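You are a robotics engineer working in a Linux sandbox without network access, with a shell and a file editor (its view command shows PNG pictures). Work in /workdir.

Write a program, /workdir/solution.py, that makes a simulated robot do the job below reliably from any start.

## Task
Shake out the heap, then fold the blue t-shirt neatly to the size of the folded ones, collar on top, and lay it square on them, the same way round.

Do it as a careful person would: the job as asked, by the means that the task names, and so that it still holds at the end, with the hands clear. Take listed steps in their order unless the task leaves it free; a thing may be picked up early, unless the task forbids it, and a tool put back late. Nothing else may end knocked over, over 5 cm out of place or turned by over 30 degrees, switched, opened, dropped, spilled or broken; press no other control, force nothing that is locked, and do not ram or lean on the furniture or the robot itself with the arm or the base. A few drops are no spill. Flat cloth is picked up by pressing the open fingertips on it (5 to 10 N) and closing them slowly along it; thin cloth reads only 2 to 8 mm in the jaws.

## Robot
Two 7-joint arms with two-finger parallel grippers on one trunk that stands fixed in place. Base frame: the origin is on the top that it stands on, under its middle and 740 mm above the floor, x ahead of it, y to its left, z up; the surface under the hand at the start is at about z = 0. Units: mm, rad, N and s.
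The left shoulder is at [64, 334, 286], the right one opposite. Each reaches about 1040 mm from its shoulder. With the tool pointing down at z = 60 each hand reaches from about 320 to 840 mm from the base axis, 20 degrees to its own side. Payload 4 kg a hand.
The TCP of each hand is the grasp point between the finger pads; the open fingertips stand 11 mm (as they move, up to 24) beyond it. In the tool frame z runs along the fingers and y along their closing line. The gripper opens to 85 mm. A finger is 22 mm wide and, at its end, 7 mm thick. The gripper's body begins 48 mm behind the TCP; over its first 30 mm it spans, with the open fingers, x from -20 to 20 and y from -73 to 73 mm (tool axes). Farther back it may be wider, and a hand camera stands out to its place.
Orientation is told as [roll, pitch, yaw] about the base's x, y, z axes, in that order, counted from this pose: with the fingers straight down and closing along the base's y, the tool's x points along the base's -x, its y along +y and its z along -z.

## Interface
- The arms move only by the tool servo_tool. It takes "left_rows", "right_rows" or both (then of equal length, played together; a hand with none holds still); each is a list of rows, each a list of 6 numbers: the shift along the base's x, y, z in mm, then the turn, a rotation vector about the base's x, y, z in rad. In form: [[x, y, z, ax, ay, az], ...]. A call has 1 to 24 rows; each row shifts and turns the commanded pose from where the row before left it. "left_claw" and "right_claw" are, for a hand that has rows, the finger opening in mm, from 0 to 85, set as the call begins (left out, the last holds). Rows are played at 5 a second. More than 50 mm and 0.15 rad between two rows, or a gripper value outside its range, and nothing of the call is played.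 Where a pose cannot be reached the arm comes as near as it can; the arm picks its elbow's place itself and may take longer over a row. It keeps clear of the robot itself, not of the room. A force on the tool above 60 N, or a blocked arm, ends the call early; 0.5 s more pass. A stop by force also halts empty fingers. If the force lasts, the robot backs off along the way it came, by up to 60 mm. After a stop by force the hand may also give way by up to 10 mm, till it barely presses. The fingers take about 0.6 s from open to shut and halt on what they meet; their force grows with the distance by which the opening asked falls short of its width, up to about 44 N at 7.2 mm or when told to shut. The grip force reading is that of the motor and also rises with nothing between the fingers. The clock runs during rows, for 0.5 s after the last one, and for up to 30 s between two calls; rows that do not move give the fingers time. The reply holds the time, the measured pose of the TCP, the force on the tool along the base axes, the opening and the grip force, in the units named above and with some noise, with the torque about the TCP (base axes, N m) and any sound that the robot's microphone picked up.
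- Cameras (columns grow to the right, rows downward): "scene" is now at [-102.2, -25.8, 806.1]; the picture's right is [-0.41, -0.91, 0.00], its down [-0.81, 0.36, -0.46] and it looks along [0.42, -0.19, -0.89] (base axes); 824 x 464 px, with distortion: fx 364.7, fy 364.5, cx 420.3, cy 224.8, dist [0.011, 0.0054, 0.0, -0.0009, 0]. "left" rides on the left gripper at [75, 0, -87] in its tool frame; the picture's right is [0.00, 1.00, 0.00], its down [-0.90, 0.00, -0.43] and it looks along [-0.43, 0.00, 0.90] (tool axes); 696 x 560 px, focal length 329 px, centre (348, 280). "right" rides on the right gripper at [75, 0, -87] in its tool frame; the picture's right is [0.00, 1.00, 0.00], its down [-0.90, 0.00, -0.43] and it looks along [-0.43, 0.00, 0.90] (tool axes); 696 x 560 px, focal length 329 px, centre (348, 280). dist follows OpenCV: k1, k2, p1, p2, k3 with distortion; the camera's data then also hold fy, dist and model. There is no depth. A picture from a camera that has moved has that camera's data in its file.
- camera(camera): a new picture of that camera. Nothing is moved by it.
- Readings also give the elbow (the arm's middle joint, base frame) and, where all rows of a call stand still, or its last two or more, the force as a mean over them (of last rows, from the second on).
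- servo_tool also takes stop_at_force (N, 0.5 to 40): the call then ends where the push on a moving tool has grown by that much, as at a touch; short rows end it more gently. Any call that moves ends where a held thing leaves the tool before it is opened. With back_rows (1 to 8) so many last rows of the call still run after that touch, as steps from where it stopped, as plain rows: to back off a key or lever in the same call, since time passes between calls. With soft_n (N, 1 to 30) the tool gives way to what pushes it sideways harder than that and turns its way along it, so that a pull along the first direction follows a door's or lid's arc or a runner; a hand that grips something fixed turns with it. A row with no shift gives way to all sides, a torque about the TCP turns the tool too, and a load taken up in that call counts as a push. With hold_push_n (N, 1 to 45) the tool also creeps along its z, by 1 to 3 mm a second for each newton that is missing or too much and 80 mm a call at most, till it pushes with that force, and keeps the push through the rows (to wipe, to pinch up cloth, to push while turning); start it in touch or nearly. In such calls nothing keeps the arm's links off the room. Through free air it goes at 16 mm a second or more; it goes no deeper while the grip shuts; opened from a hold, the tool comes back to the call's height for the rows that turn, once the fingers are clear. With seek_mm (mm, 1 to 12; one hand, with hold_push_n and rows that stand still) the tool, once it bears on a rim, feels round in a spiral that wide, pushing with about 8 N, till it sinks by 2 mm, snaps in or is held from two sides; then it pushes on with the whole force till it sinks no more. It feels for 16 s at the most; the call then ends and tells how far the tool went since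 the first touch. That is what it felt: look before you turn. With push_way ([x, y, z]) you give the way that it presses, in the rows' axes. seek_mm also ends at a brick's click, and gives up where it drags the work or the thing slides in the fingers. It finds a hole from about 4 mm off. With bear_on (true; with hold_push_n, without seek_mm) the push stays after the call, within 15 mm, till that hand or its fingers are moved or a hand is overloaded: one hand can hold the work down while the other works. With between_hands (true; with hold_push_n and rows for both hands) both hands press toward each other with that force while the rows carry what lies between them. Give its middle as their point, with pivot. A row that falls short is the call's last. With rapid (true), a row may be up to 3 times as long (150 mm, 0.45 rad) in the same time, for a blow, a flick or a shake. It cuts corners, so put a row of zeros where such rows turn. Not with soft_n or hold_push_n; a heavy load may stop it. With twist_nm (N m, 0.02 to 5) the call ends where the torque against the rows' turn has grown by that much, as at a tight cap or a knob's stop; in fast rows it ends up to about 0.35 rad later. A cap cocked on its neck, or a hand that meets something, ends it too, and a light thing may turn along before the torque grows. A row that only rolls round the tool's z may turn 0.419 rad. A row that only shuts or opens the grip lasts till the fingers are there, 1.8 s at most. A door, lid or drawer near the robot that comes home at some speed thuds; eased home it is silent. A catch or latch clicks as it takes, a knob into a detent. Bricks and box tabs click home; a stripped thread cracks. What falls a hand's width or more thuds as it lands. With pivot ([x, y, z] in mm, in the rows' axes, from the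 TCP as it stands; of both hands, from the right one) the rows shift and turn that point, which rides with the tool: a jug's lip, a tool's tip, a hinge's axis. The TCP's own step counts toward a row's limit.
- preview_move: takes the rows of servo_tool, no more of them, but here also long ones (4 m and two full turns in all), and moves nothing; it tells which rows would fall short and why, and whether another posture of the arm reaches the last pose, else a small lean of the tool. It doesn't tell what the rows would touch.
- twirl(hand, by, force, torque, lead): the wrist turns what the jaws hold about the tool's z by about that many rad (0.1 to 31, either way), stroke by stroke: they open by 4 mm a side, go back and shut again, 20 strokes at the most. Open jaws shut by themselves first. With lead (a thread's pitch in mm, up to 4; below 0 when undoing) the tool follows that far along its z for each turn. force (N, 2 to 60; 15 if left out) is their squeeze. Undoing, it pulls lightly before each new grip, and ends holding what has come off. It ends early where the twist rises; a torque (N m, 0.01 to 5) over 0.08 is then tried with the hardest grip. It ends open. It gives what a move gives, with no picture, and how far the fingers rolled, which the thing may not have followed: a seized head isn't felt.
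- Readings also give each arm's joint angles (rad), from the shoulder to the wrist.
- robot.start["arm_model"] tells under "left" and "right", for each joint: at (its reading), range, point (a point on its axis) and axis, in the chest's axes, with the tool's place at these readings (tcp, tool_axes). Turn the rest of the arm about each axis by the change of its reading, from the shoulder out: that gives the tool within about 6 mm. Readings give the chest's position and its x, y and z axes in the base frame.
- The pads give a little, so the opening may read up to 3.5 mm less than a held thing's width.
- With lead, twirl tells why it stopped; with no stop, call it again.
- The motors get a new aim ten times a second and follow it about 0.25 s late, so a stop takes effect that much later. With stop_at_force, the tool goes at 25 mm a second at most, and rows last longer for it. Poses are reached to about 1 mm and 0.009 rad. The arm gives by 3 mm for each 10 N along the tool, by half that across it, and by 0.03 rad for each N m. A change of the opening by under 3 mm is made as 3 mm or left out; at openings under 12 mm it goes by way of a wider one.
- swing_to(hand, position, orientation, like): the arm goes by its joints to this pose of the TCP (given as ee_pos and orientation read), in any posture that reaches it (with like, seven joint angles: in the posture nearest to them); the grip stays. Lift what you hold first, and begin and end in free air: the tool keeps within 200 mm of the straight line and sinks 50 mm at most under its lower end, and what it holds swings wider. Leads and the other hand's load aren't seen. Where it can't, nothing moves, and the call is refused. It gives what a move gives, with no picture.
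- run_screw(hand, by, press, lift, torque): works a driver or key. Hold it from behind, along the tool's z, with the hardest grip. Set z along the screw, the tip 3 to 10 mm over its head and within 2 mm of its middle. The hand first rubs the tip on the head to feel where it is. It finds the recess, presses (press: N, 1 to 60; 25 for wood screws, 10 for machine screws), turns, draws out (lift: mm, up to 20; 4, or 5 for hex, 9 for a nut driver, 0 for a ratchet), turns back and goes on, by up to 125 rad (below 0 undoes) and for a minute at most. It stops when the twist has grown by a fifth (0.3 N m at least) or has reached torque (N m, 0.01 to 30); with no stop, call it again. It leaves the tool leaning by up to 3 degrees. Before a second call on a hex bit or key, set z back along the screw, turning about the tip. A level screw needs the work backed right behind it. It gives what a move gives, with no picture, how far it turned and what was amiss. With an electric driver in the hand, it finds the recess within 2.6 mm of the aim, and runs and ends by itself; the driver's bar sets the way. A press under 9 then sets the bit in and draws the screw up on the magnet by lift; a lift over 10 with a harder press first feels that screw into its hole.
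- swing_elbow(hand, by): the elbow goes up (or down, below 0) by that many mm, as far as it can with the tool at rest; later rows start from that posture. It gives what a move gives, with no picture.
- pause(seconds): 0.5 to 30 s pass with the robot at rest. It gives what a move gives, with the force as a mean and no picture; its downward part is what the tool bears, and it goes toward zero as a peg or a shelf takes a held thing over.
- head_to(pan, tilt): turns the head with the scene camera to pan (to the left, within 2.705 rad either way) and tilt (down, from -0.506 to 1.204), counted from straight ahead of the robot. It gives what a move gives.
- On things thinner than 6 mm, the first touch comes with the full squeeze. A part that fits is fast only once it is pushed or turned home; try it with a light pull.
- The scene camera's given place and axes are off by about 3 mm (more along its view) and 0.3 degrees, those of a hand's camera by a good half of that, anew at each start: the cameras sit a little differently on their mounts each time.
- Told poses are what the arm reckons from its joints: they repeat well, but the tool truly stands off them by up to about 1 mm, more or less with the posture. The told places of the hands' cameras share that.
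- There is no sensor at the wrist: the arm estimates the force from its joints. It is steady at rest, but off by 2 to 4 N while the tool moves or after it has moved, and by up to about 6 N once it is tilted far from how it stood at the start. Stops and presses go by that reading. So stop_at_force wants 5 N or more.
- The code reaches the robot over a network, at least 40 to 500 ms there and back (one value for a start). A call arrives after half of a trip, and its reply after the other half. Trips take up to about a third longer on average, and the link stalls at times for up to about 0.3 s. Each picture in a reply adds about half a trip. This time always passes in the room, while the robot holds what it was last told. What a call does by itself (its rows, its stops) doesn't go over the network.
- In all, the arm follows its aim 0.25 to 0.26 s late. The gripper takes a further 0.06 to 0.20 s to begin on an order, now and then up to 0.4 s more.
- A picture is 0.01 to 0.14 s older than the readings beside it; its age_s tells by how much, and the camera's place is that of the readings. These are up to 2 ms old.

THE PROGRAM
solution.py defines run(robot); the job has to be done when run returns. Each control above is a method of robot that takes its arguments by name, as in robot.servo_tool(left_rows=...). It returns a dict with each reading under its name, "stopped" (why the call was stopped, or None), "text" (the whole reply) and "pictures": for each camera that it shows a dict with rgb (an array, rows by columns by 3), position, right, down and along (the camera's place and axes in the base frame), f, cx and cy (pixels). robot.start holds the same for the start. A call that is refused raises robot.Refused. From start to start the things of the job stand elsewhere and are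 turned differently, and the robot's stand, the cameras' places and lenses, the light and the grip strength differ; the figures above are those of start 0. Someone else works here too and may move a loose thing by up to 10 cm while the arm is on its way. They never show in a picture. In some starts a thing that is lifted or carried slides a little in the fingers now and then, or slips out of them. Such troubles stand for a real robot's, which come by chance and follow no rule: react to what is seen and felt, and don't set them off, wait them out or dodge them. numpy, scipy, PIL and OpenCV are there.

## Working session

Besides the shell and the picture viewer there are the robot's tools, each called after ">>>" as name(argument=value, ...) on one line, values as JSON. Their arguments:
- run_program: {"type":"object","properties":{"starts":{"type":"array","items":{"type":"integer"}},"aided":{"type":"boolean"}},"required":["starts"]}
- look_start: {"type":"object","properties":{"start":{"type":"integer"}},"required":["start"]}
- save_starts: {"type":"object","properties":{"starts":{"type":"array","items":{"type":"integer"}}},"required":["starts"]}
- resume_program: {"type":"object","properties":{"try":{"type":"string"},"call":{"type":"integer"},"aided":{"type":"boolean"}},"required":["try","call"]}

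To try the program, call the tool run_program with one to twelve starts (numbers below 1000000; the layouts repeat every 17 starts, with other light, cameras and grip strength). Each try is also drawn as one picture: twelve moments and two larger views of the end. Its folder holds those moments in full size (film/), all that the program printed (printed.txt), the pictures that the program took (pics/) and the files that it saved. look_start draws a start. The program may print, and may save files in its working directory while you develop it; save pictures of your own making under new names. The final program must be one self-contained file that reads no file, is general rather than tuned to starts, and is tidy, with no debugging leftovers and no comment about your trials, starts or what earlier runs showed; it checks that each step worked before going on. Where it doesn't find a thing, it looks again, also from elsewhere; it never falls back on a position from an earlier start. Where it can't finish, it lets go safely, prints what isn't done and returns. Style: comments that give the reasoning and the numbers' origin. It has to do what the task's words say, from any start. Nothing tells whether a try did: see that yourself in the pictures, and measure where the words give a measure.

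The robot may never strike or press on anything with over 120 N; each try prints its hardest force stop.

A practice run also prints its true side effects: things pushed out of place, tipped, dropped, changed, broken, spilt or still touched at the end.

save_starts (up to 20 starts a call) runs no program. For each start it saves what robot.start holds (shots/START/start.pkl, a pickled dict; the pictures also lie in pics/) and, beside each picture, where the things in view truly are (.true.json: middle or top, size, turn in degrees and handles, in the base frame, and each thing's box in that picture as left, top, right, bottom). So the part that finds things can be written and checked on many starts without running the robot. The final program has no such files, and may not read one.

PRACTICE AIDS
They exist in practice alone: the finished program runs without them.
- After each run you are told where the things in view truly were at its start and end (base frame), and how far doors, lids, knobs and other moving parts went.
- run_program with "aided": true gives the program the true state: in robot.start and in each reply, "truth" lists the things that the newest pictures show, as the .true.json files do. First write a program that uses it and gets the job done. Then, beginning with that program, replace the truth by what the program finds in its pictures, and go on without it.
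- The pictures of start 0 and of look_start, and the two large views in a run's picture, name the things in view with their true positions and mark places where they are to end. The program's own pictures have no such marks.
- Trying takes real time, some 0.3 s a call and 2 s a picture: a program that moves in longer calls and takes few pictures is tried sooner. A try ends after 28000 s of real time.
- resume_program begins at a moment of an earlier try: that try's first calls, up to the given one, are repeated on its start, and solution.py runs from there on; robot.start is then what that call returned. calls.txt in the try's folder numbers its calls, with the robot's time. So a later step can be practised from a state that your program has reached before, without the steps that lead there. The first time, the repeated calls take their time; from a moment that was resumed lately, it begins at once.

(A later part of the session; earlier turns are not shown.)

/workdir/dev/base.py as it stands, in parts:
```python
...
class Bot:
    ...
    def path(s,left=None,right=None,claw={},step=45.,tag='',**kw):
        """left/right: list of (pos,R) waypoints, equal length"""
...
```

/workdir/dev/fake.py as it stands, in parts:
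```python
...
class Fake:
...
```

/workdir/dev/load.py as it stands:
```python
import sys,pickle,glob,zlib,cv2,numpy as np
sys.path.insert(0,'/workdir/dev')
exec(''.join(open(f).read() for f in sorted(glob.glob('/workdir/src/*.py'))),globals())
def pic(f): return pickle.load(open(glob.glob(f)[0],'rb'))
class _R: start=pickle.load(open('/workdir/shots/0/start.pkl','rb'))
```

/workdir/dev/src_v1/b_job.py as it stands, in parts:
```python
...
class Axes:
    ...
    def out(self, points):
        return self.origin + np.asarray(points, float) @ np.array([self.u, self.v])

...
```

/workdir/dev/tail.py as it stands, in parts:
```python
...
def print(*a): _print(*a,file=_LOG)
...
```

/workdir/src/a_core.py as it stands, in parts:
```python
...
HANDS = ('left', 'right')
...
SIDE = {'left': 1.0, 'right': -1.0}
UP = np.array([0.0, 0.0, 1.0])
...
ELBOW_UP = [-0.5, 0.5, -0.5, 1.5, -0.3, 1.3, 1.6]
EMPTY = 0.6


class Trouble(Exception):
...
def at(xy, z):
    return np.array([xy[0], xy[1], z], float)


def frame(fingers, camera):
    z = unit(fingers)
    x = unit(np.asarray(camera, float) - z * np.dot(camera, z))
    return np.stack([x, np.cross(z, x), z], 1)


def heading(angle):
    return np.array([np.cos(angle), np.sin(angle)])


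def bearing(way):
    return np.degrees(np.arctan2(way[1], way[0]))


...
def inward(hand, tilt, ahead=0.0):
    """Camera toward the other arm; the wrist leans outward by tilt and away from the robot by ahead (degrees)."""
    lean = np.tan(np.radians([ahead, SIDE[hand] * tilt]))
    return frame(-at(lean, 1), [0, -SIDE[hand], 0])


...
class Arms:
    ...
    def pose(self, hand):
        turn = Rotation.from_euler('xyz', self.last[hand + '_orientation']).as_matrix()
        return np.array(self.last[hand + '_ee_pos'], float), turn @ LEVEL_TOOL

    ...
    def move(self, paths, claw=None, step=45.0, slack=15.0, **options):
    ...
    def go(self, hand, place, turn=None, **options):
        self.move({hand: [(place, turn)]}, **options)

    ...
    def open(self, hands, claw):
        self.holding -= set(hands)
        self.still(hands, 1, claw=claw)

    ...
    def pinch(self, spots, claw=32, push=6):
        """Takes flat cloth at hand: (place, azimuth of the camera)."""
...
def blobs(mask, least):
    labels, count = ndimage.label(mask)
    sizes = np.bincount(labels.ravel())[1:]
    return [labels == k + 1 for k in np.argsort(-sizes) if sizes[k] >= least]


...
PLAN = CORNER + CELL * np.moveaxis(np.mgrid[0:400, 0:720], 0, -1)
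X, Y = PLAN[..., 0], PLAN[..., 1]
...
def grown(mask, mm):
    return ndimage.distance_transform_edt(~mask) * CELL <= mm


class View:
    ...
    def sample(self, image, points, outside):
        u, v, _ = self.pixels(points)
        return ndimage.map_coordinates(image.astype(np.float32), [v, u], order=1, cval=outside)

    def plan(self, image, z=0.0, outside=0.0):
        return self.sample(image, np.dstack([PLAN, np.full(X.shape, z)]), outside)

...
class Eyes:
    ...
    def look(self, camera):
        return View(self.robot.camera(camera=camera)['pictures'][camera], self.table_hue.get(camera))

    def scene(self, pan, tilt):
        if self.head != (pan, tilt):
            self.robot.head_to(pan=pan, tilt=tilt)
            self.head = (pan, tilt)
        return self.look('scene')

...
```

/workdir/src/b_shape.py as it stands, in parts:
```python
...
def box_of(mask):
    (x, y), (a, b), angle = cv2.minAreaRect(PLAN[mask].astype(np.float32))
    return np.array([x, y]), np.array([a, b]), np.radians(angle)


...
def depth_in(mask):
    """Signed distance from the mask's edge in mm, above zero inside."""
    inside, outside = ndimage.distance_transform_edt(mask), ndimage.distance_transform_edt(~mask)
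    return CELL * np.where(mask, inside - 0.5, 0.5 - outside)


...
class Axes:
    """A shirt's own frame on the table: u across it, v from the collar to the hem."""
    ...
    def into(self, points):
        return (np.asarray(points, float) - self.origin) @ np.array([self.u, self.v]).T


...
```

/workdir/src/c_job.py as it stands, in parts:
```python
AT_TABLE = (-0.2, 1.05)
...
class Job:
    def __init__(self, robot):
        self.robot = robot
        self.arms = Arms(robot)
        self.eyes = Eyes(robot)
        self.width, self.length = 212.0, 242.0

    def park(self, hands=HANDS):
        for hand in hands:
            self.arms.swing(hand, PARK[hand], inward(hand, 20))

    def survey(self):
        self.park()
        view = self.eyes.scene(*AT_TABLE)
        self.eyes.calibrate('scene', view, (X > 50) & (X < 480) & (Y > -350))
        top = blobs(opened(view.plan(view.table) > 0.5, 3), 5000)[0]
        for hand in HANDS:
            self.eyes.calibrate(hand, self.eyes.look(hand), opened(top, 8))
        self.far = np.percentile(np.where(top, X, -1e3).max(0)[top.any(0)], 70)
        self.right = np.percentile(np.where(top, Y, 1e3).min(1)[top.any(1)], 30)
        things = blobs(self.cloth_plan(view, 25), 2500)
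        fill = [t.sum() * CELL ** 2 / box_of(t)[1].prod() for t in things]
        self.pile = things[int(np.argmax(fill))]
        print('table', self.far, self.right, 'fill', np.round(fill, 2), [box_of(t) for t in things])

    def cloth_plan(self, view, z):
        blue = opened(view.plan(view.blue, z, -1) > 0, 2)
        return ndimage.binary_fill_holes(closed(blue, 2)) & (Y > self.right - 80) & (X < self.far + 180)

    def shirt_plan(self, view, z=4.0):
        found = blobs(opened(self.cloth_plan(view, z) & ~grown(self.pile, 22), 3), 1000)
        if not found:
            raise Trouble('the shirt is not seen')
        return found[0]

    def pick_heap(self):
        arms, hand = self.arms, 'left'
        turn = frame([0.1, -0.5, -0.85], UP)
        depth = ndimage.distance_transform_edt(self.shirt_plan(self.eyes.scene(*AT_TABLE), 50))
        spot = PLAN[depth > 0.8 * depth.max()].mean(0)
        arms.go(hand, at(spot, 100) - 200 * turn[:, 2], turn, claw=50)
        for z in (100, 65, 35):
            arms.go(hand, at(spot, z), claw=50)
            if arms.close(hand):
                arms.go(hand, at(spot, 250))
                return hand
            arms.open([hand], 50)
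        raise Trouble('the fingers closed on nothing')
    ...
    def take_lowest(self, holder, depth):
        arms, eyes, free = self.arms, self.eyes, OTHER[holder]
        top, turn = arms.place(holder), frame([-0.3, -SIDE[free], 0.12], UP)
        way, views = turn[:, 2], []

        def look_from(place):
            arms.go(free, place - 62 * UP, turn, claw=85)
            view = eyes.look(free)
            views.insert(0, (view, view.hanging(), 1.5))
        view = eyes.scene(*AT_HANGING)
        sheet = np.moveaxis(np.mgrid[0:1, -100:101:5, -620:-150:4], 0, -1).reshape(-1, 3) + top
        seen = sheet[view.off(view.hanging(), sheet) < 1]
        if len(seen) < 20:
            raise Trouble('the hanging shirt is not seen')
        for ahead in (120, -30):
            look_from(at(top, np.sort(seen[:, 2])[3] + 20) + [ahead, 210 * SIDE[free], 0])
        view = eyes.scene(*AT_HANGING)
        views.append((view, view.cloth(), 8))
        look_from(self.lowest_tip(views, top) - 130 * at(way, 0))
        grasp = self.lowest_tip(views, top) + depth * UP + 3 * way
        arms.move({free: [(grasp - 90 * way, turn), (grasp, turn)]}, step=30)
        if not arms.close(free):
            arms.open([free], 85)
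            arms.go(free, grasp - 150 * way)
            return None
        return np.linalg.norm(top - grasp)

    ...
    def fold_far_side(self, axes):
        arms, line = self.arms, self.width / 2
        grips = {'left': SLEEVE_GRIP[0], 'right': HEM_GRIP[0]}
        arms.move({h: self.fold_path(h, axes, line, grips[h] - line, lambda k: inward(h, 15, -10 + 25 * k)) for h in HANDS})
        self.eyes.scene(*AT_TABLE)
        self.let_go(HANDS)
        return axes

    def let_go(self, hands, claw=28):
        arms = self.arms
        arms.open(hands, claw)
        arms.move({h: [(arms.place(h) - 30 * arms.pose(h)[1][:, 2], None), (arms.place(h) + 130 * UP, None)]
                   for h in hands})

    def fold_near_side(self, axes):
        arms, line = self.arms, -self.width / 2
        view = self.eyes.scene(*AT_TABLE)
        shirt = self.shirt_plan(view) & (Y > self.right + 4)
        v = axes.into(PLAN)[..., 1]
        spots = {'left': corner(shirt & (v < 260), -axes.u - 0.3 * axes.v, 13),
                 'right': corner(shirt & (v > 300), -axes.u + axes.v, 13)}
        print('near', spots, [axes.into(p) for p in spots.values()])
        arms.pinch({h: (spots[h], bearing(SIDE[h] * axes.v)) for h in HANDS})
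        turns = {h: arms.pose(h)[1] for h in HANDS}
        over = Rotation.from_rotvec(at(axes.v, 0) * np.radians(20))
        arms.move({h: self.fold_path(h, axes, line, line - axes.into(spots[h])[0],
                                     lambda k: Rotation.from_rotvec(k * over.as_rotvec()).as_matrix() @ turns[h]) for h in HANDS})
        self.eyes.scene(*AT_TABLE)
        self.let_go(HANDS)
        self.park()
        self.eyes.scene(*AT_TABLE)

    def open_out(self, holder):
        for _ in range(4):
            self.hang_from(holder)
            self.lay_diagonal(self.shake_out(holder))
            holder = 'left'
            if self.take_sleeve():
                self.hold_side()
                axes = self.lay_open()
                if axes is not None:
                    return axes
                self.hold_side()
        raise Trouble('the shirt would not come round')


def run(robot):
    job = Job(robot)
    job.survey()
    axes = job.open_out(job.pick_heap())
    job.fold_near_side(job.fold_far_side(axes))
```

View /tmp/a.png

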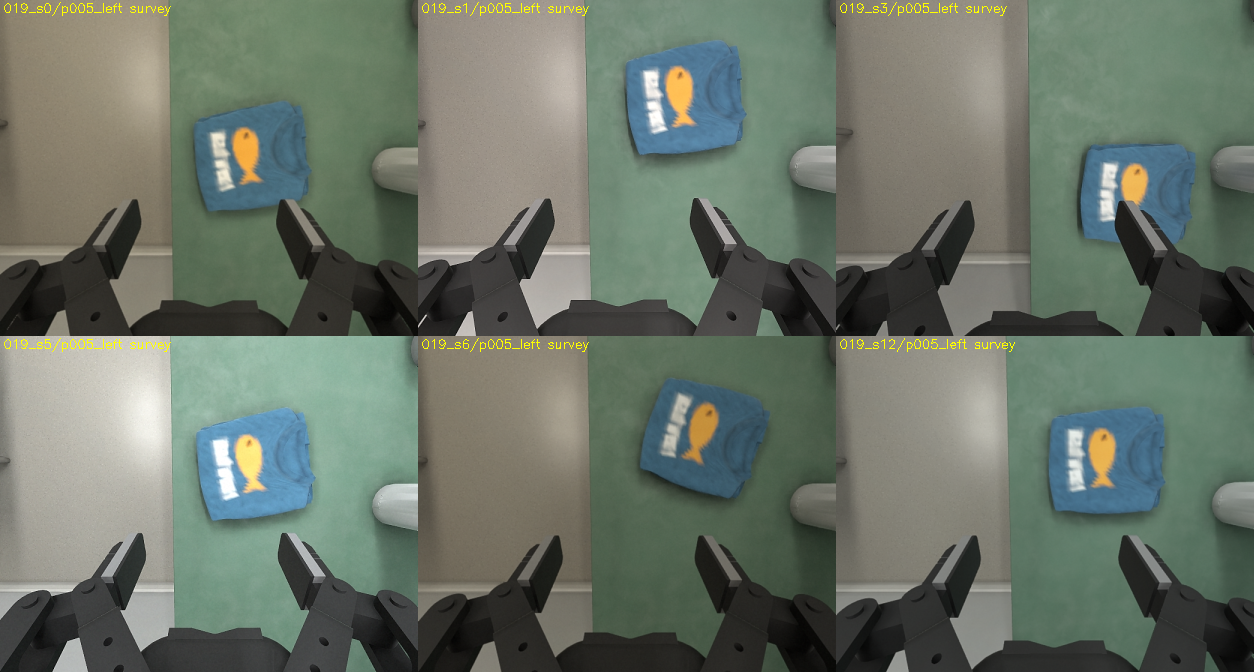

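View /tmp/b.png

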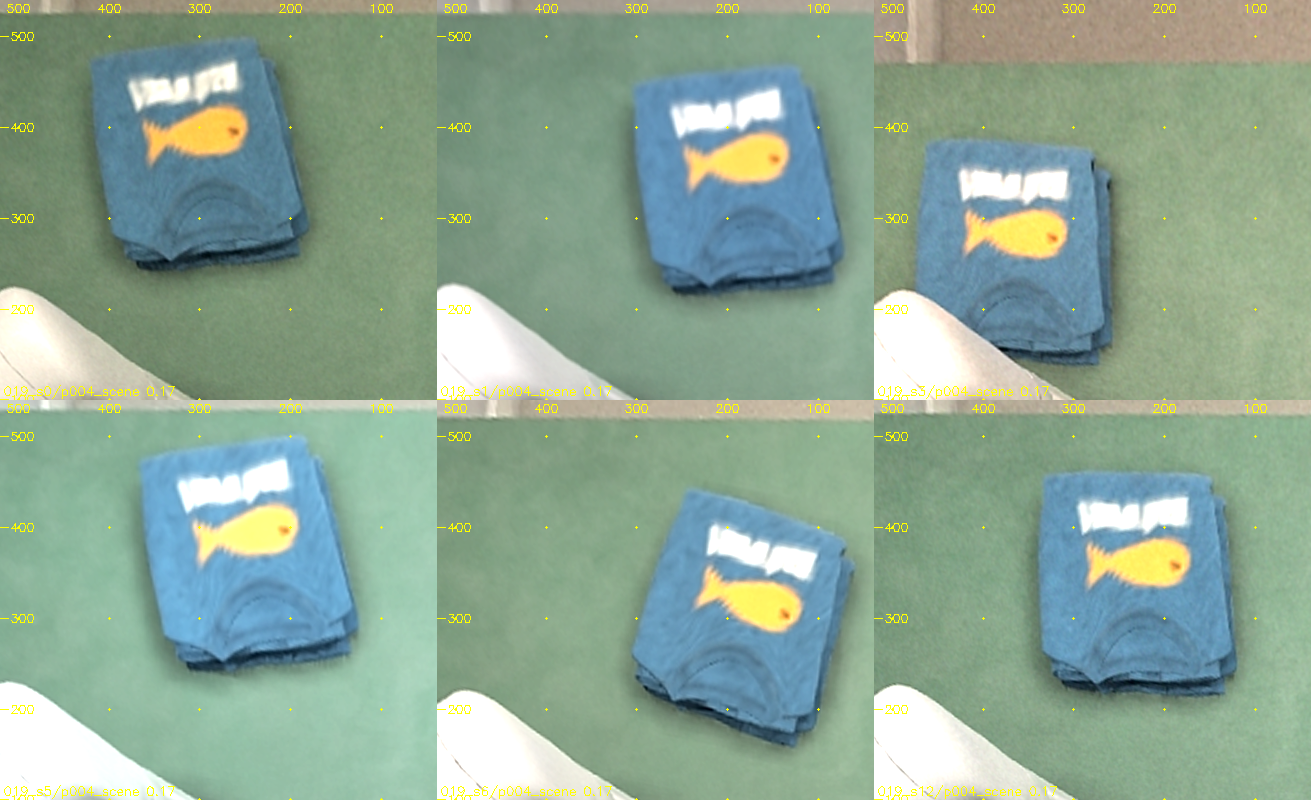

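```bash
cd /workdir; python3 - <<'E'
s=open('src/c_job.py').read()
s=s.replace("frame([-0.3, -SIDE[free], 0.12], UP)","frame([-0.3, -SIDE[free], 0.05], UP)").replace("for ahead in (120, -30):","for ahead in (135, -5):")
s=s.replace('''        self.width, self.length = 212.0, 242.0
''','')
s=s.replace('''        print('table', self.far, self.right, 'fill', np.round(fill, 2), [box_of(t) for t in things])
''','''        print('table', self.far, self.right, 'fill', np.round(fill, 2), [box_of(t) for t in things])
        self.measure_pile(view)

    def look_down(self, spot):
        turn = inward('left', 10)
        self.arms.go('left', at(spot, 440) - turn @ HAND_CAMERA, turn)
        return self.eyes.look('left')

    def measure_pile(self, scene):
        above, near = self.look_down(box_of(self.pile)[0]), grown(self.pile, 25)
        inner = PLAN[depth_in(self.pile) > 30]

        def likeness(z):
            return np.corrcoef([v.sample(v.hue[..., 1], np.c_[inner, np.full(len(inner), z)], 0) for v in (scene, above)])[0, 1]
        self.height = max(np.arange(10.0, 120), key=likeness)
        top = blobs(self.cloth_plan(above, self.height - 4) & near, 2500)[0]
        middle, sizes, angle = box_of(top)
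        printed = PLAN[(above.plan(above.printed(), self.height) > 0.5) & top].mean(0) - middle
        k = max(range(4), key=lambda k: printed @ heading(angle + k * np.pi / 2))
        self.length, self.width = sizes[k % 2], sizes[1 - k % 2]
        down = heading(angle + k * np.pi / 2)
        self.goal = Axes(middle - down * self.length / 2, np.radians(bearing(down) + 90))
        print('pile', middle, bearing(down), self.width, self.length, self.height, likeness(self.height), printed)
''')
s=s.replace("shirt = self.shirt_plan(view) & (Y > self.right + 4)","shirt = self.shirt_plan(view) & (Y > self.right + 4) & (X > 140)")
s=s.replace('''    def open_out(self, holder):''','''    def ends(self, axes):
        """Where the folded shirt begins and ends along v, and its two sides along u."""
        shirt = self.shirt_plan(self.eyes.scene(*AT_TABLE), 6)
        u, v = axes.into(PLAN[shirt]).T
        rows = [u[np.abs(v - k) < 3] for k in np.arange(v.min() + 40, v.max() - 15, 6)]
        near, far = np.median([(r.min(), r.max()) for r in rows if len(r)], 0)
        band = v[np.abs(np.abs(u - (near + far) / 2) - 70) < 15]
        print('ends', np.percentile(band, [0.3, 99.7]), near, far, 'box', u.min(), u.max(), v.min(), v.max())
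        return np.percentile(band, [0.3, 99.7]), (near, far)

    def pinch_end(self, axes, v, sides, across):
        arms = self.arms
        ways = {'left': axes.u, 'right': -axes.u} if across else {'left': axes.v, 'right': -axes.v}
        inset = 20 if across else 24
        spots = {'left': [sides[0] + inset, v], 'right': [sides[1] - inset, v]}
        arms.pinch({h: (axes.out(spots[h]), bearing(ways[h])) for h in HANDS})
        return spots

    def fold_half(self, axes, collar_over=False):
        arms = self.arms
        (top, hem), sides = self.ends(axes)
        start, land = (top + 16, hem - 22) if collar_over else (hem - 13, 30)
        spots = self.pinch_end(axes, start, sides, False)
        turns = {h: arms.pose(h)[1] for h in HANDS}
        reach = abs(land - start) / 2
        arc = [(0.08, 0.25), (0.25, 0.55), (0.5, 0.68), (0.8, 0.42), (1.0, 0.0)]
        arms.move({h: [(at(axes.out([spots[h][0], start + k * (land - start)]), 36 + lift * reach), turns[h]) for k, lift in arc]
                   for h in HANDS})
        self.eyes.scene(*AT_TABLE)
        self.let_go(HANDS)
        self.park()

    def transfer(self, axes, end, across, toward_robot):
        arms, goal = self.arms, self.goal
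        self.look_down(axes.out([0, 120]))
        ends, sides = self.ends(axes)
        length = np.ptp(ends)
        inset = 10 if across else 14
        start = ends[end] + (inset, -inset)[end]
        spots = self.pinch_end(axes, start, sides, across)
        half = (spots['right'][0] - spots['left'][0]) / 2
        turns = {h: arms.pose(h)[1] for h in HANDS}
        hang = self.height + length
        if toward_robot:
            first, last = self.length + 35, 28
        else:
            first, last = max(-35, (215 - goal.origin[0]) / goal.v[0]), self.length - 18
            last = max(last, first + length - 5)
        turned = np.radians(bearing(goal.v)) - np.radians(bearing(axes.v)) - np.pi
        lifted = axes.out([np.mean(sides), start + (1, -1)[end] * 60])
        stations = [(lifted, 130, 0, 0), (lifted, hang + 30, 0, 0)]
        stations += [(lifted + k * (goal.out([0, max(first, 60)]) - lifted), hang + 40, k, 0) for k in (0.25, 0.5, 0.75, 1)]
        stations += [(goal.out([0, first]), hang + 5, 1, 10), (goal.out([0, last]), self.height + 34, 1, 22)]
        paths = {h: [] for h in HANDS}
        for middle, z, k, lean in stations:
            spin = Rotation.from_rotvec(at(goal.u, 0) * np.radians(-lean)) * Rotation.from_rotvec(UP * k * turned)
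            for h in HANDS:
                paths[h].append((at(middle, z) - SIDE[h] * half * spin.apply(at(axes.u, 0)), spin.as_matrix() @ turns[h]))
        arms.move({h: path[:-2] for h, path in paths.items()})
        self.eyes.scene(0.35, 0.95)
        arms.move({h: path[-2:] for h, path in paths.items()}, step=25)
        self.eyes.scene(0.35, 0.95)
        self.let_go(HANDS)
        self.park()
        self.eyes.scene(*AT_TABLE)
        self.look_down(goal.out([0, 120]))

    def open_out(self, holder):''')
s=s.replace('''    job.fold_near_side(job.fold_far_side(axes))''','''    job.fold_near_side(job.fold_far_side(axes))
    collar_over, end, across, toward = VARIANT(job)
    job.fold_half(axes, collar_over)
    job.transfer(axes, end, across, toward)
''')
open('src/c_job.py','w').write(s)
s=open('src/a_core.py').read()
s=s.replace("EMPTY = 0.6\n","EMPTY = 0.6\nHAND_CAMERA = np.array([75.0, 0.0, -87.0])\n")
open('src/a_core.py','w').write(s)
E
echo "survey pick_heap take_lowest hand_over lay_diagonal take_sleeve hold_side lay_open fold_far_side fold_near_side fold_half transfer" > dev/stages.txt
cat > /tmp/t3.py <<'E'
exec(open('/workdir/dev/fake.py').read())
for s in (0,1,3,5,6,12):
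    job=Job(Fake(s)); job.robot.verbose=False
    seq={'scene':f'/workdir/runs/019_start{s}/p004*','left':f'/workdir/runs/019_start{s}/p005*','right':f'/workdir/runs/019_start{s}/p006*'}
    job.robot.camera=lambda camera:{'pictures':{camera:pic(seq[camera])}}
    job.survey()
    print([ (t['centre'],t['yaw']-90) for t in pic(seq['scene'])['alltruth'] if 'folded' in t['name']])
    if s in (0,3,6):
      for var in ((False,1,True,False),(False,1,False,False),(False,0,False,True),(True,0,True,False)):
        print('  --',var)
        job.park()
        ax=Axes([job.far-131,min(Y[job.pile].min()-15,job.right+513)],0)
        job.ends=lambda axes:(np.array([10,478]),(-106,106))
        try:
            job.fold_half(ax,var[0])
            job.ends=lambda axes:(np.array([240,478] if var[0] else [5,243]),(-106,106))
            job.transfer(ax,*var[1:])
        except Trouble as e: print(e)
E
python3 /tmp/t3.py
```

```text
table 558.0 -428.0 fill [0.9 0.8] [(array([377.8, 309.1]), array([257.4, 222. ]), np.float64(0.15660187822468627)), (array([ 237.3, -207.3]), array([179.3, 186.7]), np.float64(0.9994587907602733))]
pile [383.4 309.5] 10.437475204467773 206.31814575195312 230.69741821289062 40.0 0.9862884134201015 [32.8 -4. ]
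[([379.0, 307.0, 31.0], 10.0), ([368.0, 295.0, 10.0], 8.0)]
  -- (False, 1, True, False)
   l 17 [ 341. -148.   28.] fingers [ 16.   0. -99.] q [ 1.1  0.9 -0.   1.5  0.3  0.7 -1.3] sw 3 gap 50 LIMIT [] e 0.00
   r 17 [ 513. -148.   28.] fingers [-16.   0. -99.] q [ 0.   1.  -0.6  1.5  0.5  1.   2.4] sw -29 gap 50 LIMIT [] e 0.00
   l 3 [ 341. -148.   28.] fingers [ 16.   0. -99.] q [ 1.1  0.9 -0.   1.5  0.3  0.7 -1.3] sw 3 gap 51 LIMIT [] e 0.00
   r 3 [ 513. -148.   28.] fingers [-16.   0. -99.] q [ 0.   1.  -0.6  1.5  0.5  1.   2.4] sw -29 gap 51 LIMIT [] e 0.00
   l 3 [ 341. -148.   28.] fingers [ 16.   0. -99.] q [ 1.1  0.9 -0.   1.5  0.3  0.7 -1.3] sw 3 gap 51 LIMIT [] e 0.00
   r 3 [ 513. -148.   28.] fingers [-16.   0. -99.] q [ 0.   1.  -0.6  1.5  0.5  1.   2.4] sw -29 gap 51 LIMIT [] e 0.00
   l 19 [313. 384. 318.] fingers [  3. -15. -99.] q [ 0.4 -0.2  0.7  1.9 -0.1  1.3  1.7] sw 9 gap 49 LIMIT [] e 0.00
   r 19 [345. 215. 318.] fingers [ -3.  15. -99.] q [ 0.9  0.7 -0.4  0.9  0.2  1.5  0.6] sw -18 gap 49 LIMIT [] e 0.00
   l 18 [464. 412.  74.] fingers [ 39.  -9. -92.] q [ 0.2  0.6  0.7  2.3 -1.6  0.6  3.1] sw -21 gap 51 LIMIT [7] e 0.29
   r 18 [495. 243.  74.] fingers [ 34.  22. -92.] q [ 0.9  1.  -0.2  1.2  0.5  0.7  0.4] sw -10 gap 51 LIMIT [] e 0.00
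   l 1 [464. 412.  74.] fingers [ 39.  -9. -92.] q [ 0.2  0.6  0.7  2.3 -1.6  0.6  3.1] sw -21 gap 58 LIMIT [7] e 0.00
   r 1 [495. 243.  74.] fingers [ 34.  22. -92.] q [ 0.9  1.  -0.2  1.2  0.5  0.7  0.4] sw -10 gap 58 LIMIT [] e 0.00
   l 4 [464. 412. 204.] fingers [ 39.  -9. -92.] q [ 0.4  0.2  1.   2.2 -0.8  0.7  2.2] sw -13 gap 58 LIMIT [] e 0.00
   r 4 [495. 243. 204.] fingers [ 34.  22. -92.] q [ 0.9  0.8 -0.3  1.1  0.5  0.9  0.6] sw -13 gap 58 LIMIT [] e 0.00
  -- (False, 1, False, False)
   l 19 [314. 380. 318.] fingers [-15.  -3. -99.] q [-0.7  0.  -0.5  1.8  0.   1.5  3.1] sw 1 gap 163 LIMIT [7] e 0.09
   l 18 [464. 408.  74.] fingers [ 22.   4. -97.] q [-0.3  0.5 -0.1  2.2  0.3  0.2  2.9] sw 5 gap 160 LIMIT [7] e 0.13
   l 4 [464. 408. 204.] fingers [ 22.   4. -97.] q [-0.5  0.2 -0.3  2.   0.1  0.7  3. ] sw 5 gap 165 LIMIT [7] e 0.00
  -- (False, 0, False, True)
   l 4 [283. 374. 204.] fingers [-19.  -3. -98.] q [-0.8  0.1 -0.7  2.1  0.1  1.1  3. ] sw 7 gap 164 LIMIT [7] e 0.00
  -- (True, 0, True, False)
   l 17 [ 341. -165.   28.] fingers [ 16.   0. -99.] q [ 1.1  0.9 -0.   1.5  0.3  0.7 -1.3] sw 3 gap 50 LIMIT [] e 0.00
   r 17 [ 513. -165.   28.] fingers [-16.   0. -99.] q [-0.   0.9 -0.6  1.5  0.5  1.   2.4] sw -28 gap 50 LIMIT [] e 0.00
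   l 3 [ 341. -165.   28.] fingers [ 16.   0. -99.] q [ 1.1  0.9 -0.   1.5  0.3  0.7 -1.3] sw 3 gap 51 LIMIT [] e 0.00
   r 3 [ 513. -165.   28.] fingers [-16.   0. -99.] q [-0.   0.9 -0.6  1.5  0.5  1.   2.4] sw -28 gap 51 LIMIT [] e 0.00
   l 3 [ 341. -165.   28.] fingers [ 16.   0. -99.] q [ 1.1  0.9 -0.   1.5  0.3  0.7 -1.3] sw 3 gap 51 LIMIT [] e 0.00
   r 3 [ 513. -165.   28.] fingers [-16.   0. -99.] q [-0.   0.9 -0.6  1.5  0.5  1.   2.4] sw -28 gap 51 LIMIT [] e 0.00
   l 23 [313. 384. 318.] fingers [  3. -15. -99.] q [ 0.3 -0.1  0.6  1.9 -0.1  1.3  1.7] sw 7 gap 48 LIMIT [] e 0.00
   r 23 [345. 215. 318.] fingers [ -3.  15. -99.] q [ 0.9  0.7 -0.4  0.9  0.2  1.5  0.6] sw -19 gap 48 LIMIT [] e 0.00
   l 18 [464. 412.  74.] fingers [ 39.  -9. -92.] q [-0.8  0.6 -0.6  2.3 -1.3 -0.1  3.1] sw 18 gap 51 LIMIT [7] e 0.05
   r 18 [495. 243.  74.] fingers [ 34.  22. -92.] q [ 0.9  1.  -0.2  1.2  0.5  0.7  0.4] sw -11 gap 51 LIMIT [] e 0.00
   l 1 [464. 412.  74.] fingers [ 39.  -9. -92.] q [-0.8  0.6 -0.6  2.3 -1.3 -0.1  3.1] sw 18 gap 51 LIMIT [7] e 0.00
   r 1 [495. 243.  74.] fingers [ 34.  22. -92.] q [ 0.9  1.  -0.2  1.2  0.5  0.7  0.4] sw -11 gap 51 LIMIT [] e 0.00
   l 4 [464. 412. 204.] fingers [ 39.  -9. -92.] q [-0.1  0.2  0.3  2.2 -0.6  0.6  2.3] sw -3 gap 51 LIMIT [] e 0.00
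   r 4 [495. 243. 204.] fingers [ 34.  22. -92.] q [ 0.9  0.8 -0.3  1.1  0.5  0.9  0.6] sw -14 gap 51 LIMIT [] e 0.00
table 558.0 -428.0 fill [0.9 0.7] [(array([348.8, 195.4]), array([254.8, 217.5]), np.float64(0.14189706781824563)), (array([ 239.9, -216.6]), array([156.4, 222.9]), np.float64(0.6871241902221618))]
pile [356.  195.3] 9.81929874420166 206.2035675048828 231.93638610839844 39.0 0.976695111241563 [33.  -5.2]
[([348.0, 193.0, 31.0], 9.0), ([337.0, 181.0, 10.0], 7.0)]
table 500.0 -388.0 fill [0.9 0.7] [(array([270., 374.]), array([220., 252.]), np.float64(1.5707963267948966)), (array([ 183.3, -180. ]), array([160.7, 224.5]), np.float64(0.6777082512930505))]
pile [278. 385.] 90.0 236.0 210.0 34.0 0.8625523604916296 [nan nan]
[([276.0, 384.0, 31.0], -1.0), ([267.0, 382.0, 10.0], -4.0)]
  -- (False, 1, True, False)
   l 17 [ 283. -108.   28.] fingers [ 16.   0. -99.] q [ 1.1  0.8 -0.1  1.8  0.4  0.6 -1.6] sw 6 gap 51 LIMIT [] e 0.00
   r 17 [ 455. -108.   28.] fingers [-16.   0. -99.] q [ 0.1  0.9 -0.6  1.7  0.5  0.9  2.2] sw -28 gap 51 LIMIT [] e 0.00
   l 3 [ 283. -108.   28.] fingers [ 16.   0. -99.] q [ 1.1  0.8 -0.1  1.8  0.4  0.6 -1.6] sw 6 gap 51 LIMIT [] e 0.00
   r 3 [ 455. -108.   28.] fingers [-16.   0. -99.] q [ 0.1  0.9 -0.6  1.7  0.5  0.9  2.2] sw -28 gap 51 LIMIT [] e 0.00
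   l 3 [ 283. -108.   28.] fingers [ 16.   0. -99.] q [ 1.1  0.8 -0.1  1.8  0.4  0.6 -1.6] sw 6 gap 51 LIMIT [] e 0.00
   r 3 [ 455. -108.   28.] fingers [-16.   0. -99.] q [ 0.1  0.9 -0.6  1.7  0.5  0.9  2.2] sw -28 gap 51 LIMIT [] e 0.00
   l 19 [192. 340. 312.] fingers [ 16.   0. -99.] q [ 0.7 -0.6  0.2  2.2  0.2  1.4 -0.5] sw 33 gap 44 LIMIT [] e 0.00
   r 19 [364. 340. 312.] fingers [ -3.  42. -91.] q [ 0.9  0.9 -0.7  0.6  0.4  1.3  1.9] sw -36 gap 44 LIMIT [] e 0.00
   l 22 [192. 478.  68.] fingers [-32. -10. -94.] q [-0.4  0.5  0.3  2.4  0.   0.6  0.7] sw -7 gap 33 LIMIT [] e 0.00
   r 22 [364. 478.  68.] fingers [ -1.  59. -81.] q [ 1.   1.3 -0.7  0.6  0.4  0.7  1.9] sw -38 gap 33 LIMIT [] e 0.00
   l 1 [192. 478.  68.] fingers [-32. -10. -94.] q [-0.4  0.5  0.3  2.4  0.   0.6  0.7] sw -7 gap 61 LIMIT [] e 0.00
   r 1 [364. 478.  68.] fingers [ -1.  59. -81.] q [ 1.   1.3 -0.7  0.6  0.4  0.7  1.9] sw -38 gap 61 LIMIT [] e 0.00
   l 4 [192. 478. 198.] fingers [-32. -10. -94.] q [-0.4  0.1  0.3  2.2  0.1  1.1  0.6] sw -3 gap 67 LIMIT [] e 0.00
   r 4 [364. 478. 198.] fingers [ -3.  65. -76.] q [ 0.9  1.2 -0.7  0.6  0.4  0.8  1.9] sw -40 gap 67 LIMIT [] e 0.00
  -- (False, 1, False, False)
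   l 19 [196. 478.  68.] fingers [-30.  -9. -95.] q [-0.7  0.5 -0.   2.3  0.2  0.6  2. ] sw 1 gap 112 LIMIT [] e 0.00
   r 19 [360. 478.  68.] fingers [  0.  58. -81.] q [ 1.   1.3 -0.4  0.6  0.2  0.7  0.5] sw -25 gap 112 LIMIT [] e 0.00
   l 1 [196. 478.  68.] fingers [-30.  -9. -95.] q [-0.7  0.5 -0.   2.3  0.2  0.6  2. ] sw 1 gap 122 LIMIT [] e 0.00
   r 1 [360. 478.  68.] fingers [  0.  58. -81.] q [ 1.   1.3 -0.4  0.6  0.2  0.7  0.5] sw -25 gap 122 LIMIT [] e 0.00
   l 4 [196. 478. 198.] fingers [-30.  -9. -95.] q [-0.7  0.1 -0.1  2.2  0.1  1.1  2.1] sw 1 gap 117 LIMIT [] e 0.00
   r 4 [360. 478. 198.] fingers [ -2.  64. -77.] q [ 1.   1.1 -0.5  0.6  0.1  0.8  0.5] sw -27 gap 117 LIMIT [] e 0.00
  -- (False, 0, False, True)
   l 18 [196. 308.  68.] fingers [-42.  36. -84.] q [0.5 0.6 0.  2.4 0.2 0.8 0.9] sw -0 gap 46 LIMIT [] e 0.00
   r 18 [360. 308.  68.] fingers [  0.  52. -86.] q [ 0.8  1.  -0.5  1.4  0.2  0.4  0.4] sw -23 gap 46 LIMIT [] e 0.00
   l 1 [196. 308.  68.] fingers [-42.  36. -84.] q [0.5 0.6 0.  2.4 0.2 0.8 0.9] sw -0 gap 53 LIMIT [] e 0.00
   r 1 [360. 308.  68.] fingers [  0.  52. -86.] q [ 0.8  1.  -0.5  1.4  0.2  0.4  0.4] sw -23 gap 53 LIMIT [] e 0.00
   l 4 [196. 308. 198.] fingers [-42.  36. -84.] q [0.5 0.2 0.  2.2 0.1 1.3 1. ] sw 0 gap 49 LIMIT [] e 0.00
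   r 4 [360. 308. 198.] fingers [  0.  52. -86.] q [ 0.7  0.8 -0.5  1.3  0.2  0.7  0.4] sw -23 gap 49 LIMIT [] e 0.00
  -- (True, 0, True, False)
   l 17 [ 283. -125.   28.] fingers [ 16.   0. -99.] q [ 1.1  0.8 -0.1  1.7  0.4  0.6 -1.5] sw 7 gap 51 LIMIT [] e 0.00
   r 17 [ 455. -125.   28.] fingers [-16.   0. -99.] q [ 0.1  0.9 -0.6  1.7  0.5  0.9  2.3] sw -27 gap 51 LIMIT [] e 0.00
   l 3 [ 283. -125.   28.] fingers [ 16.   0. -99.] q [ 1.1  0.8 -0.1  1.7  0.4  0.6 -1.5] sw 7 gap 51 LIMIT [] e 0.00
   r 3 [ 455. -125.   28.] fingers [-16.   0. -99.] q [ 0.1  0.9 -0.6  1.7  0.5  0.9  2.3] sw -27 gap 51 LIMIT [] e 0.00
   l 3 [ 283. -125.   28.] fingers [ 16.   0. -99.] q [ 1.1  0.8 -0.1  1.7  0.4  0.6 -1.5] sw 7 gap 51 LIMIT [] e 0.00
   r 3 [ 455. -125.   28.] fingers [-16.   0. -99.] q [ 0.1  0.9 -0.6  1.7  0.5  0.9  2.3] sw -27 gap 51 LIMIT [] e 0.00
   l 19 [192. 340. 312.] fingers [ 16.   0. -99.] q [ 0.7 -0.7  0.3  2.2  0.2  1.4 -0.5] sw 36 gap 46 LIMIT [] e 0.00
   r 19 [364. 340. 312.] fingers [ -3.  42. -91.] q [ 0.8  0.9 -0.7  0.6  0.4  1.3  1.9] sw -37 gap 46 LIMIT [] e 0.00
   l 22 [192. 478.  68.] fingers [-32. -10. -94.] q [-0.4  0.5  0.3  2.4 -0.   0.6  0.7] sw -8 gap 33 LIMIT [] e 0.00
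   r 22 [364. 478.  68.] fingers [ -1.  59. -81.] q [ 0.9  1.3 -0.7  0.6  0.5  0.7  1.9] sw -39 gap 33 LIMIT [] e 0.00
   l 1 [192. 478.  68.] fingers [-32. -10. -94.] q [-0.4  0.5  0.3  2.4 -0.   0.6  0.7] sw -8 gap 61 LIMIT [] e 0.00
   r 1 [364. 478.  68.] fingers [ -1.  59. -81.] q [ 0.9  1.3 -0.7  0.6  0.5  0.7  1.9] sw -39 gap 61 LIMIT [] e 0.00
   l 4 [192. 478. 198.] fingers [-32. -10. -94.] q [-0.3  0.1  0.4  2.2  0.1  1.1  0.6] sw -4 gap 67 LIMIT [] e 0.00
   r 4 [364. 478. 198.] fingers [ -3.  65. -76.] q [ 0.9  1.2 -0.7  0.6  0.4  0.8  1.9] sw -41 gap 67 LIMIT [] e 0.00
table 562.0 -428.0 fill [0.9 0.8] [(array([378.5, 252.8]), array([253.4, 223.7]), np.float64(0.1418970511734888)), (array([ 254.3, -196.4]), array([162.5, 244.1]), np.float64(0.6358384321089882))]
pile [378.7 253.1] 11.53462028503418 199.8800048828125 224.2351531982422 48.0 0.9830458478324493 [32.7 -3.8]
[([376.0, 249.0, 31.0], 11.0), ([365.0, 237.0, 10.0], 9.0)]
table 552.0 -434.0 fill [0.9 0.7] [(array([309.5, 185.5]), array([225.2, 246. ]), np.float64(1.2490457207486465)), (array([ 230.6, -225.8]), array([158.8, 223.3]), np.float64(0.6805212817734738))]
pile [315.8 196.5] -15.94539642333987 208.51332092285156 232.4140625 34.0 0.9079813527761664 [ 28.2 -18.6]
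[([315.0, 194.0, 31.0], -16.0), ([305.0, 194.0, 10.0], -18.0)]
  -- (False, 1, True, False)
   l 17 [ 335. -182.   28.] fingers [ 16.   0. -99.] q [ 1.1  0.9 -0.   1.4  0.3  0.8 -1.3] sw 3 gap 49 LIMIT [] e 0.00
   r 17 [ 507. -182.   28.] fingers [-16.   0. -99.] q [-0.1  0.9 -0.6  1.6  0.5  1.   2.4] sw -28 gap 49 LIMIT [] e 0.00
   l 3 [ 335. -182.   28.] fingers [ 16.   0. -99.] q [ 1.1  0.9 -0.   1.4  0.3  0.8 -1.3] sw 3 gap 51 LIMIT [] e 0.00
   r 3 [ 507. -182.   28.] fingers [-16.   0. -99.] q [-0.1  0.9 -0.6  1.6  0.5  1.   2.4] sw -28 gap 51 LIMIT [] e 0.00
   l 3 [ 335. -182.   28.] fingers [ 16.   0. -99.] q [ 1.1  0.9 -0.   1.4  0.3  0.8 -1.3] sw 3 gap 51 LIMIT [] e 0.00
   r 3 [ 507. -182.   28.] fingers [-16.   0. -99.] q [-0.1  0.9 -0.6  1.6  0.5  1.   2.4] sw -28 gap 51 LIMIT [] e 0.00
   l 23 [285. 295. 312.] fingers [ -4. -15. -99.] q [ 0.5 -0.2  0.5  2.  -0.1  1.3  1.8] sw 8 gap 47 LIMIT [] e 0.00
   r 23 [238. 129. 312.] fingers [  4.  15. -99.] q [ 0.9  0.4 -0.4  1.4  0.2  1.2 -0. ] sw -12 gap 47 LIMIT [] e 0.00
   l 16 [463. 244.  68.] fingers [ 31. -25. -92.] q [-0.4  0.6 -0.6  2.3 -1.2 -0.1  3.1] sw 18 gap 51 LIMIT [7] e 0.01
   r 16 [415.  79.  68.] fingers [ 40.   5. -92.] q [ 1.   0.7 -0.1  1.8  0.8  0.5 -0.4] sw -4 gap 51 LIMIT [] e 0.00
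   l 1 [463. 244.  68.] fingers [ 31. -25. -92.] q [-0.4  0.6 -0.6  2.3 -1.2 -0.1  3.1] sw 18 gap 51 LIMIT [7] e 0.00
   r 1 [415.  79.  68.] fingers [ 40.   5. -92.] q [ 1.   0.7 -0.1  1.8  0.8  0.5 -0.4] sw -4 gap 51 LIMIT [] e 0.00
   l 4 [463. 244. 198.] fingers [ 31. -25. -92.] q [ 0.2  0.2  0.3  2.2 -0.6  0.6  2.4] sw -3 gap 51 LIMIT [] e 0.00
   r 4 [415.  79. 198.] fingers [ 40.   5. -92.] q [ 0.9  0.5 -0.2  1.7  0.6  0.8 -0.1] sw -8 gap 51 LIMIT [] e 0.00
  -- (False, 1, False, False)
   l 23 [284. 291. 312.] fingers [-15.   4. -99.] q [ 0.1 -0.1 -0.   1.9  0.   1.4  3.1] sw -0 gap 157 LIMIT [7] e 0.18
   l 16 [462. 240.  68.] fingers [ 22.  -6. -97.] q [-0.   0.5 -0.3  2.2  0.5  0.3  2.7] sw 9 gap 153 LIMIT [7] e 0.22
  -- (False, 0, False, True)
   l 4 [254. 300. 198.] fingers [-31. -18. -93.] q [-1.1  0.5 -1.4  2.2  0.2  1.2  3.1] sw 32 gap 155 LIMIT [7] e 0.00
  -- (True, 0, True, False)
   l 17 [ 335. -199.   28.] fingers [ 16.   0. -99.] q [ 1.1  0.9 -0.   1.3  0.2  0.8 -1.3] sw 3 gap 49 LIMIT [] e 0.00
   r 17 [ 507. -199.   28.] fingers [-16.   0. -99.] q [-0.1  0.9 -0.6  1.6  0.5  0.9  2.5] sw -28 gap 49 LIMIT [] e 0.00
   l 3 [ 335. -199.   28.] fingers [ 16.   0. -99.] q [ 1.1  0.9 -0.   1.3  0.2  0.8 -1.3] sw 3 gap 51 LIMIT [] e 0.00
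   r 3 [ 507. -199.   28.] fingers [-16.   0. -99.] q [-0.1  0.9 -0.6  1.6  0.5  0.9  2.5] sw -28 gap 51 LIMIT [] e 0.00
   l 3 [ 335. -199.   28.] fingers [ 16.   0. -99.] q [ 1.1  0.9 -0.   1.3  0.2  0.8 -1.3] sw 3 gap 51 LIMIT [] e 0.00
   r 3 [ 507. -199.   28.] fingers [-16.   0. -99.] q [-0.1  0.9 -0.6  1.6  0.5  0.9  2.5] sw -28 gap 51 LIMIT [] e 0.00
   l 23 [285. 295. 312.] fingers [ -4. -15. -99.] q [ 0.4 -0.2  0.4  2.  -0.1  1.3  1.8] sw 6 gap 46 LIMIT [] e 0.00
   r 23 [238. 129. 312.] fingers [  4.  15. -99.] q [ 0.8  0.4 -0.5  1.4  0.2  1.2 -0.1] sw -14 gap 46 LIMIT [] e 0.00
   l 16 [463. 244.  68.] fingers [ 31. -25. -92.] q [-0.4  0.6 -0.6  2.3 -1.2 -0.1  3.1] sw 18 gap 51 LIMIT [7] e 0.00
   r 16 [415.  79.  68.] fingers [ 40.   5. -92.] q [ 0.9  0.7 -0.1  1.8  0.9  0.5 -0.5] sw -6 gap 51 LIMIT [] e 0.00
   l 1 [463. 244.  68.] fingers [ 31. -25. -92.] q [-0.4  0.6 -0.6  2.3 -1.2 -0.1  3.1] sw 18 gap 51 LIMIT [7] e 0.00
   r 1 [415.  79.  68.] fingers [ 40.   5. -92.] q [ 0.9  0.7 -0.1  1.8  0.9  0.5 -0.5] sw -6 gap 51 LIMIT [] e 0.00
   l 4 [463. 244. 198.] fingers [ 31. -25. -92.] q [ 0.2  0.2  0.3  2.2 -0.6  0.6  2.4] sw -3 gap 51 LIMIT [] e 0.00
   r 4 [415.  79. 198.] fingers [ 40.   5. -92.] q [ 0.8  0.5 -0.3  1.7  0.7  0.8 -0.2] sw -10 gap 51 LIMIT [] e 0.00
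table 556.0 -434.0 fill [0.9 0.8] [(array([347., 236.]), array([220., 250.]), np.float64(1.5707963267948966)), (array([ 253.5, -217. ]), array([177.3, 228.7]), np.float64(0.8921338648832708))]
pile [349.1 246.5] 4.085616588592529 205.761474609375 232.265380859375 41.0 0.9179595483947639 [32.4 -9.3]
[([348.0, 243.0, 31.0], 3.0), ([338.0, 237.0, 10.0], 0.0)]<string>:446: RuntimeWarning: Mean of empty slice.
numpy/_core/_methods.py:136: RuntimeWarning: invalid value encountered in divide
  ret = um.true_divide(
```

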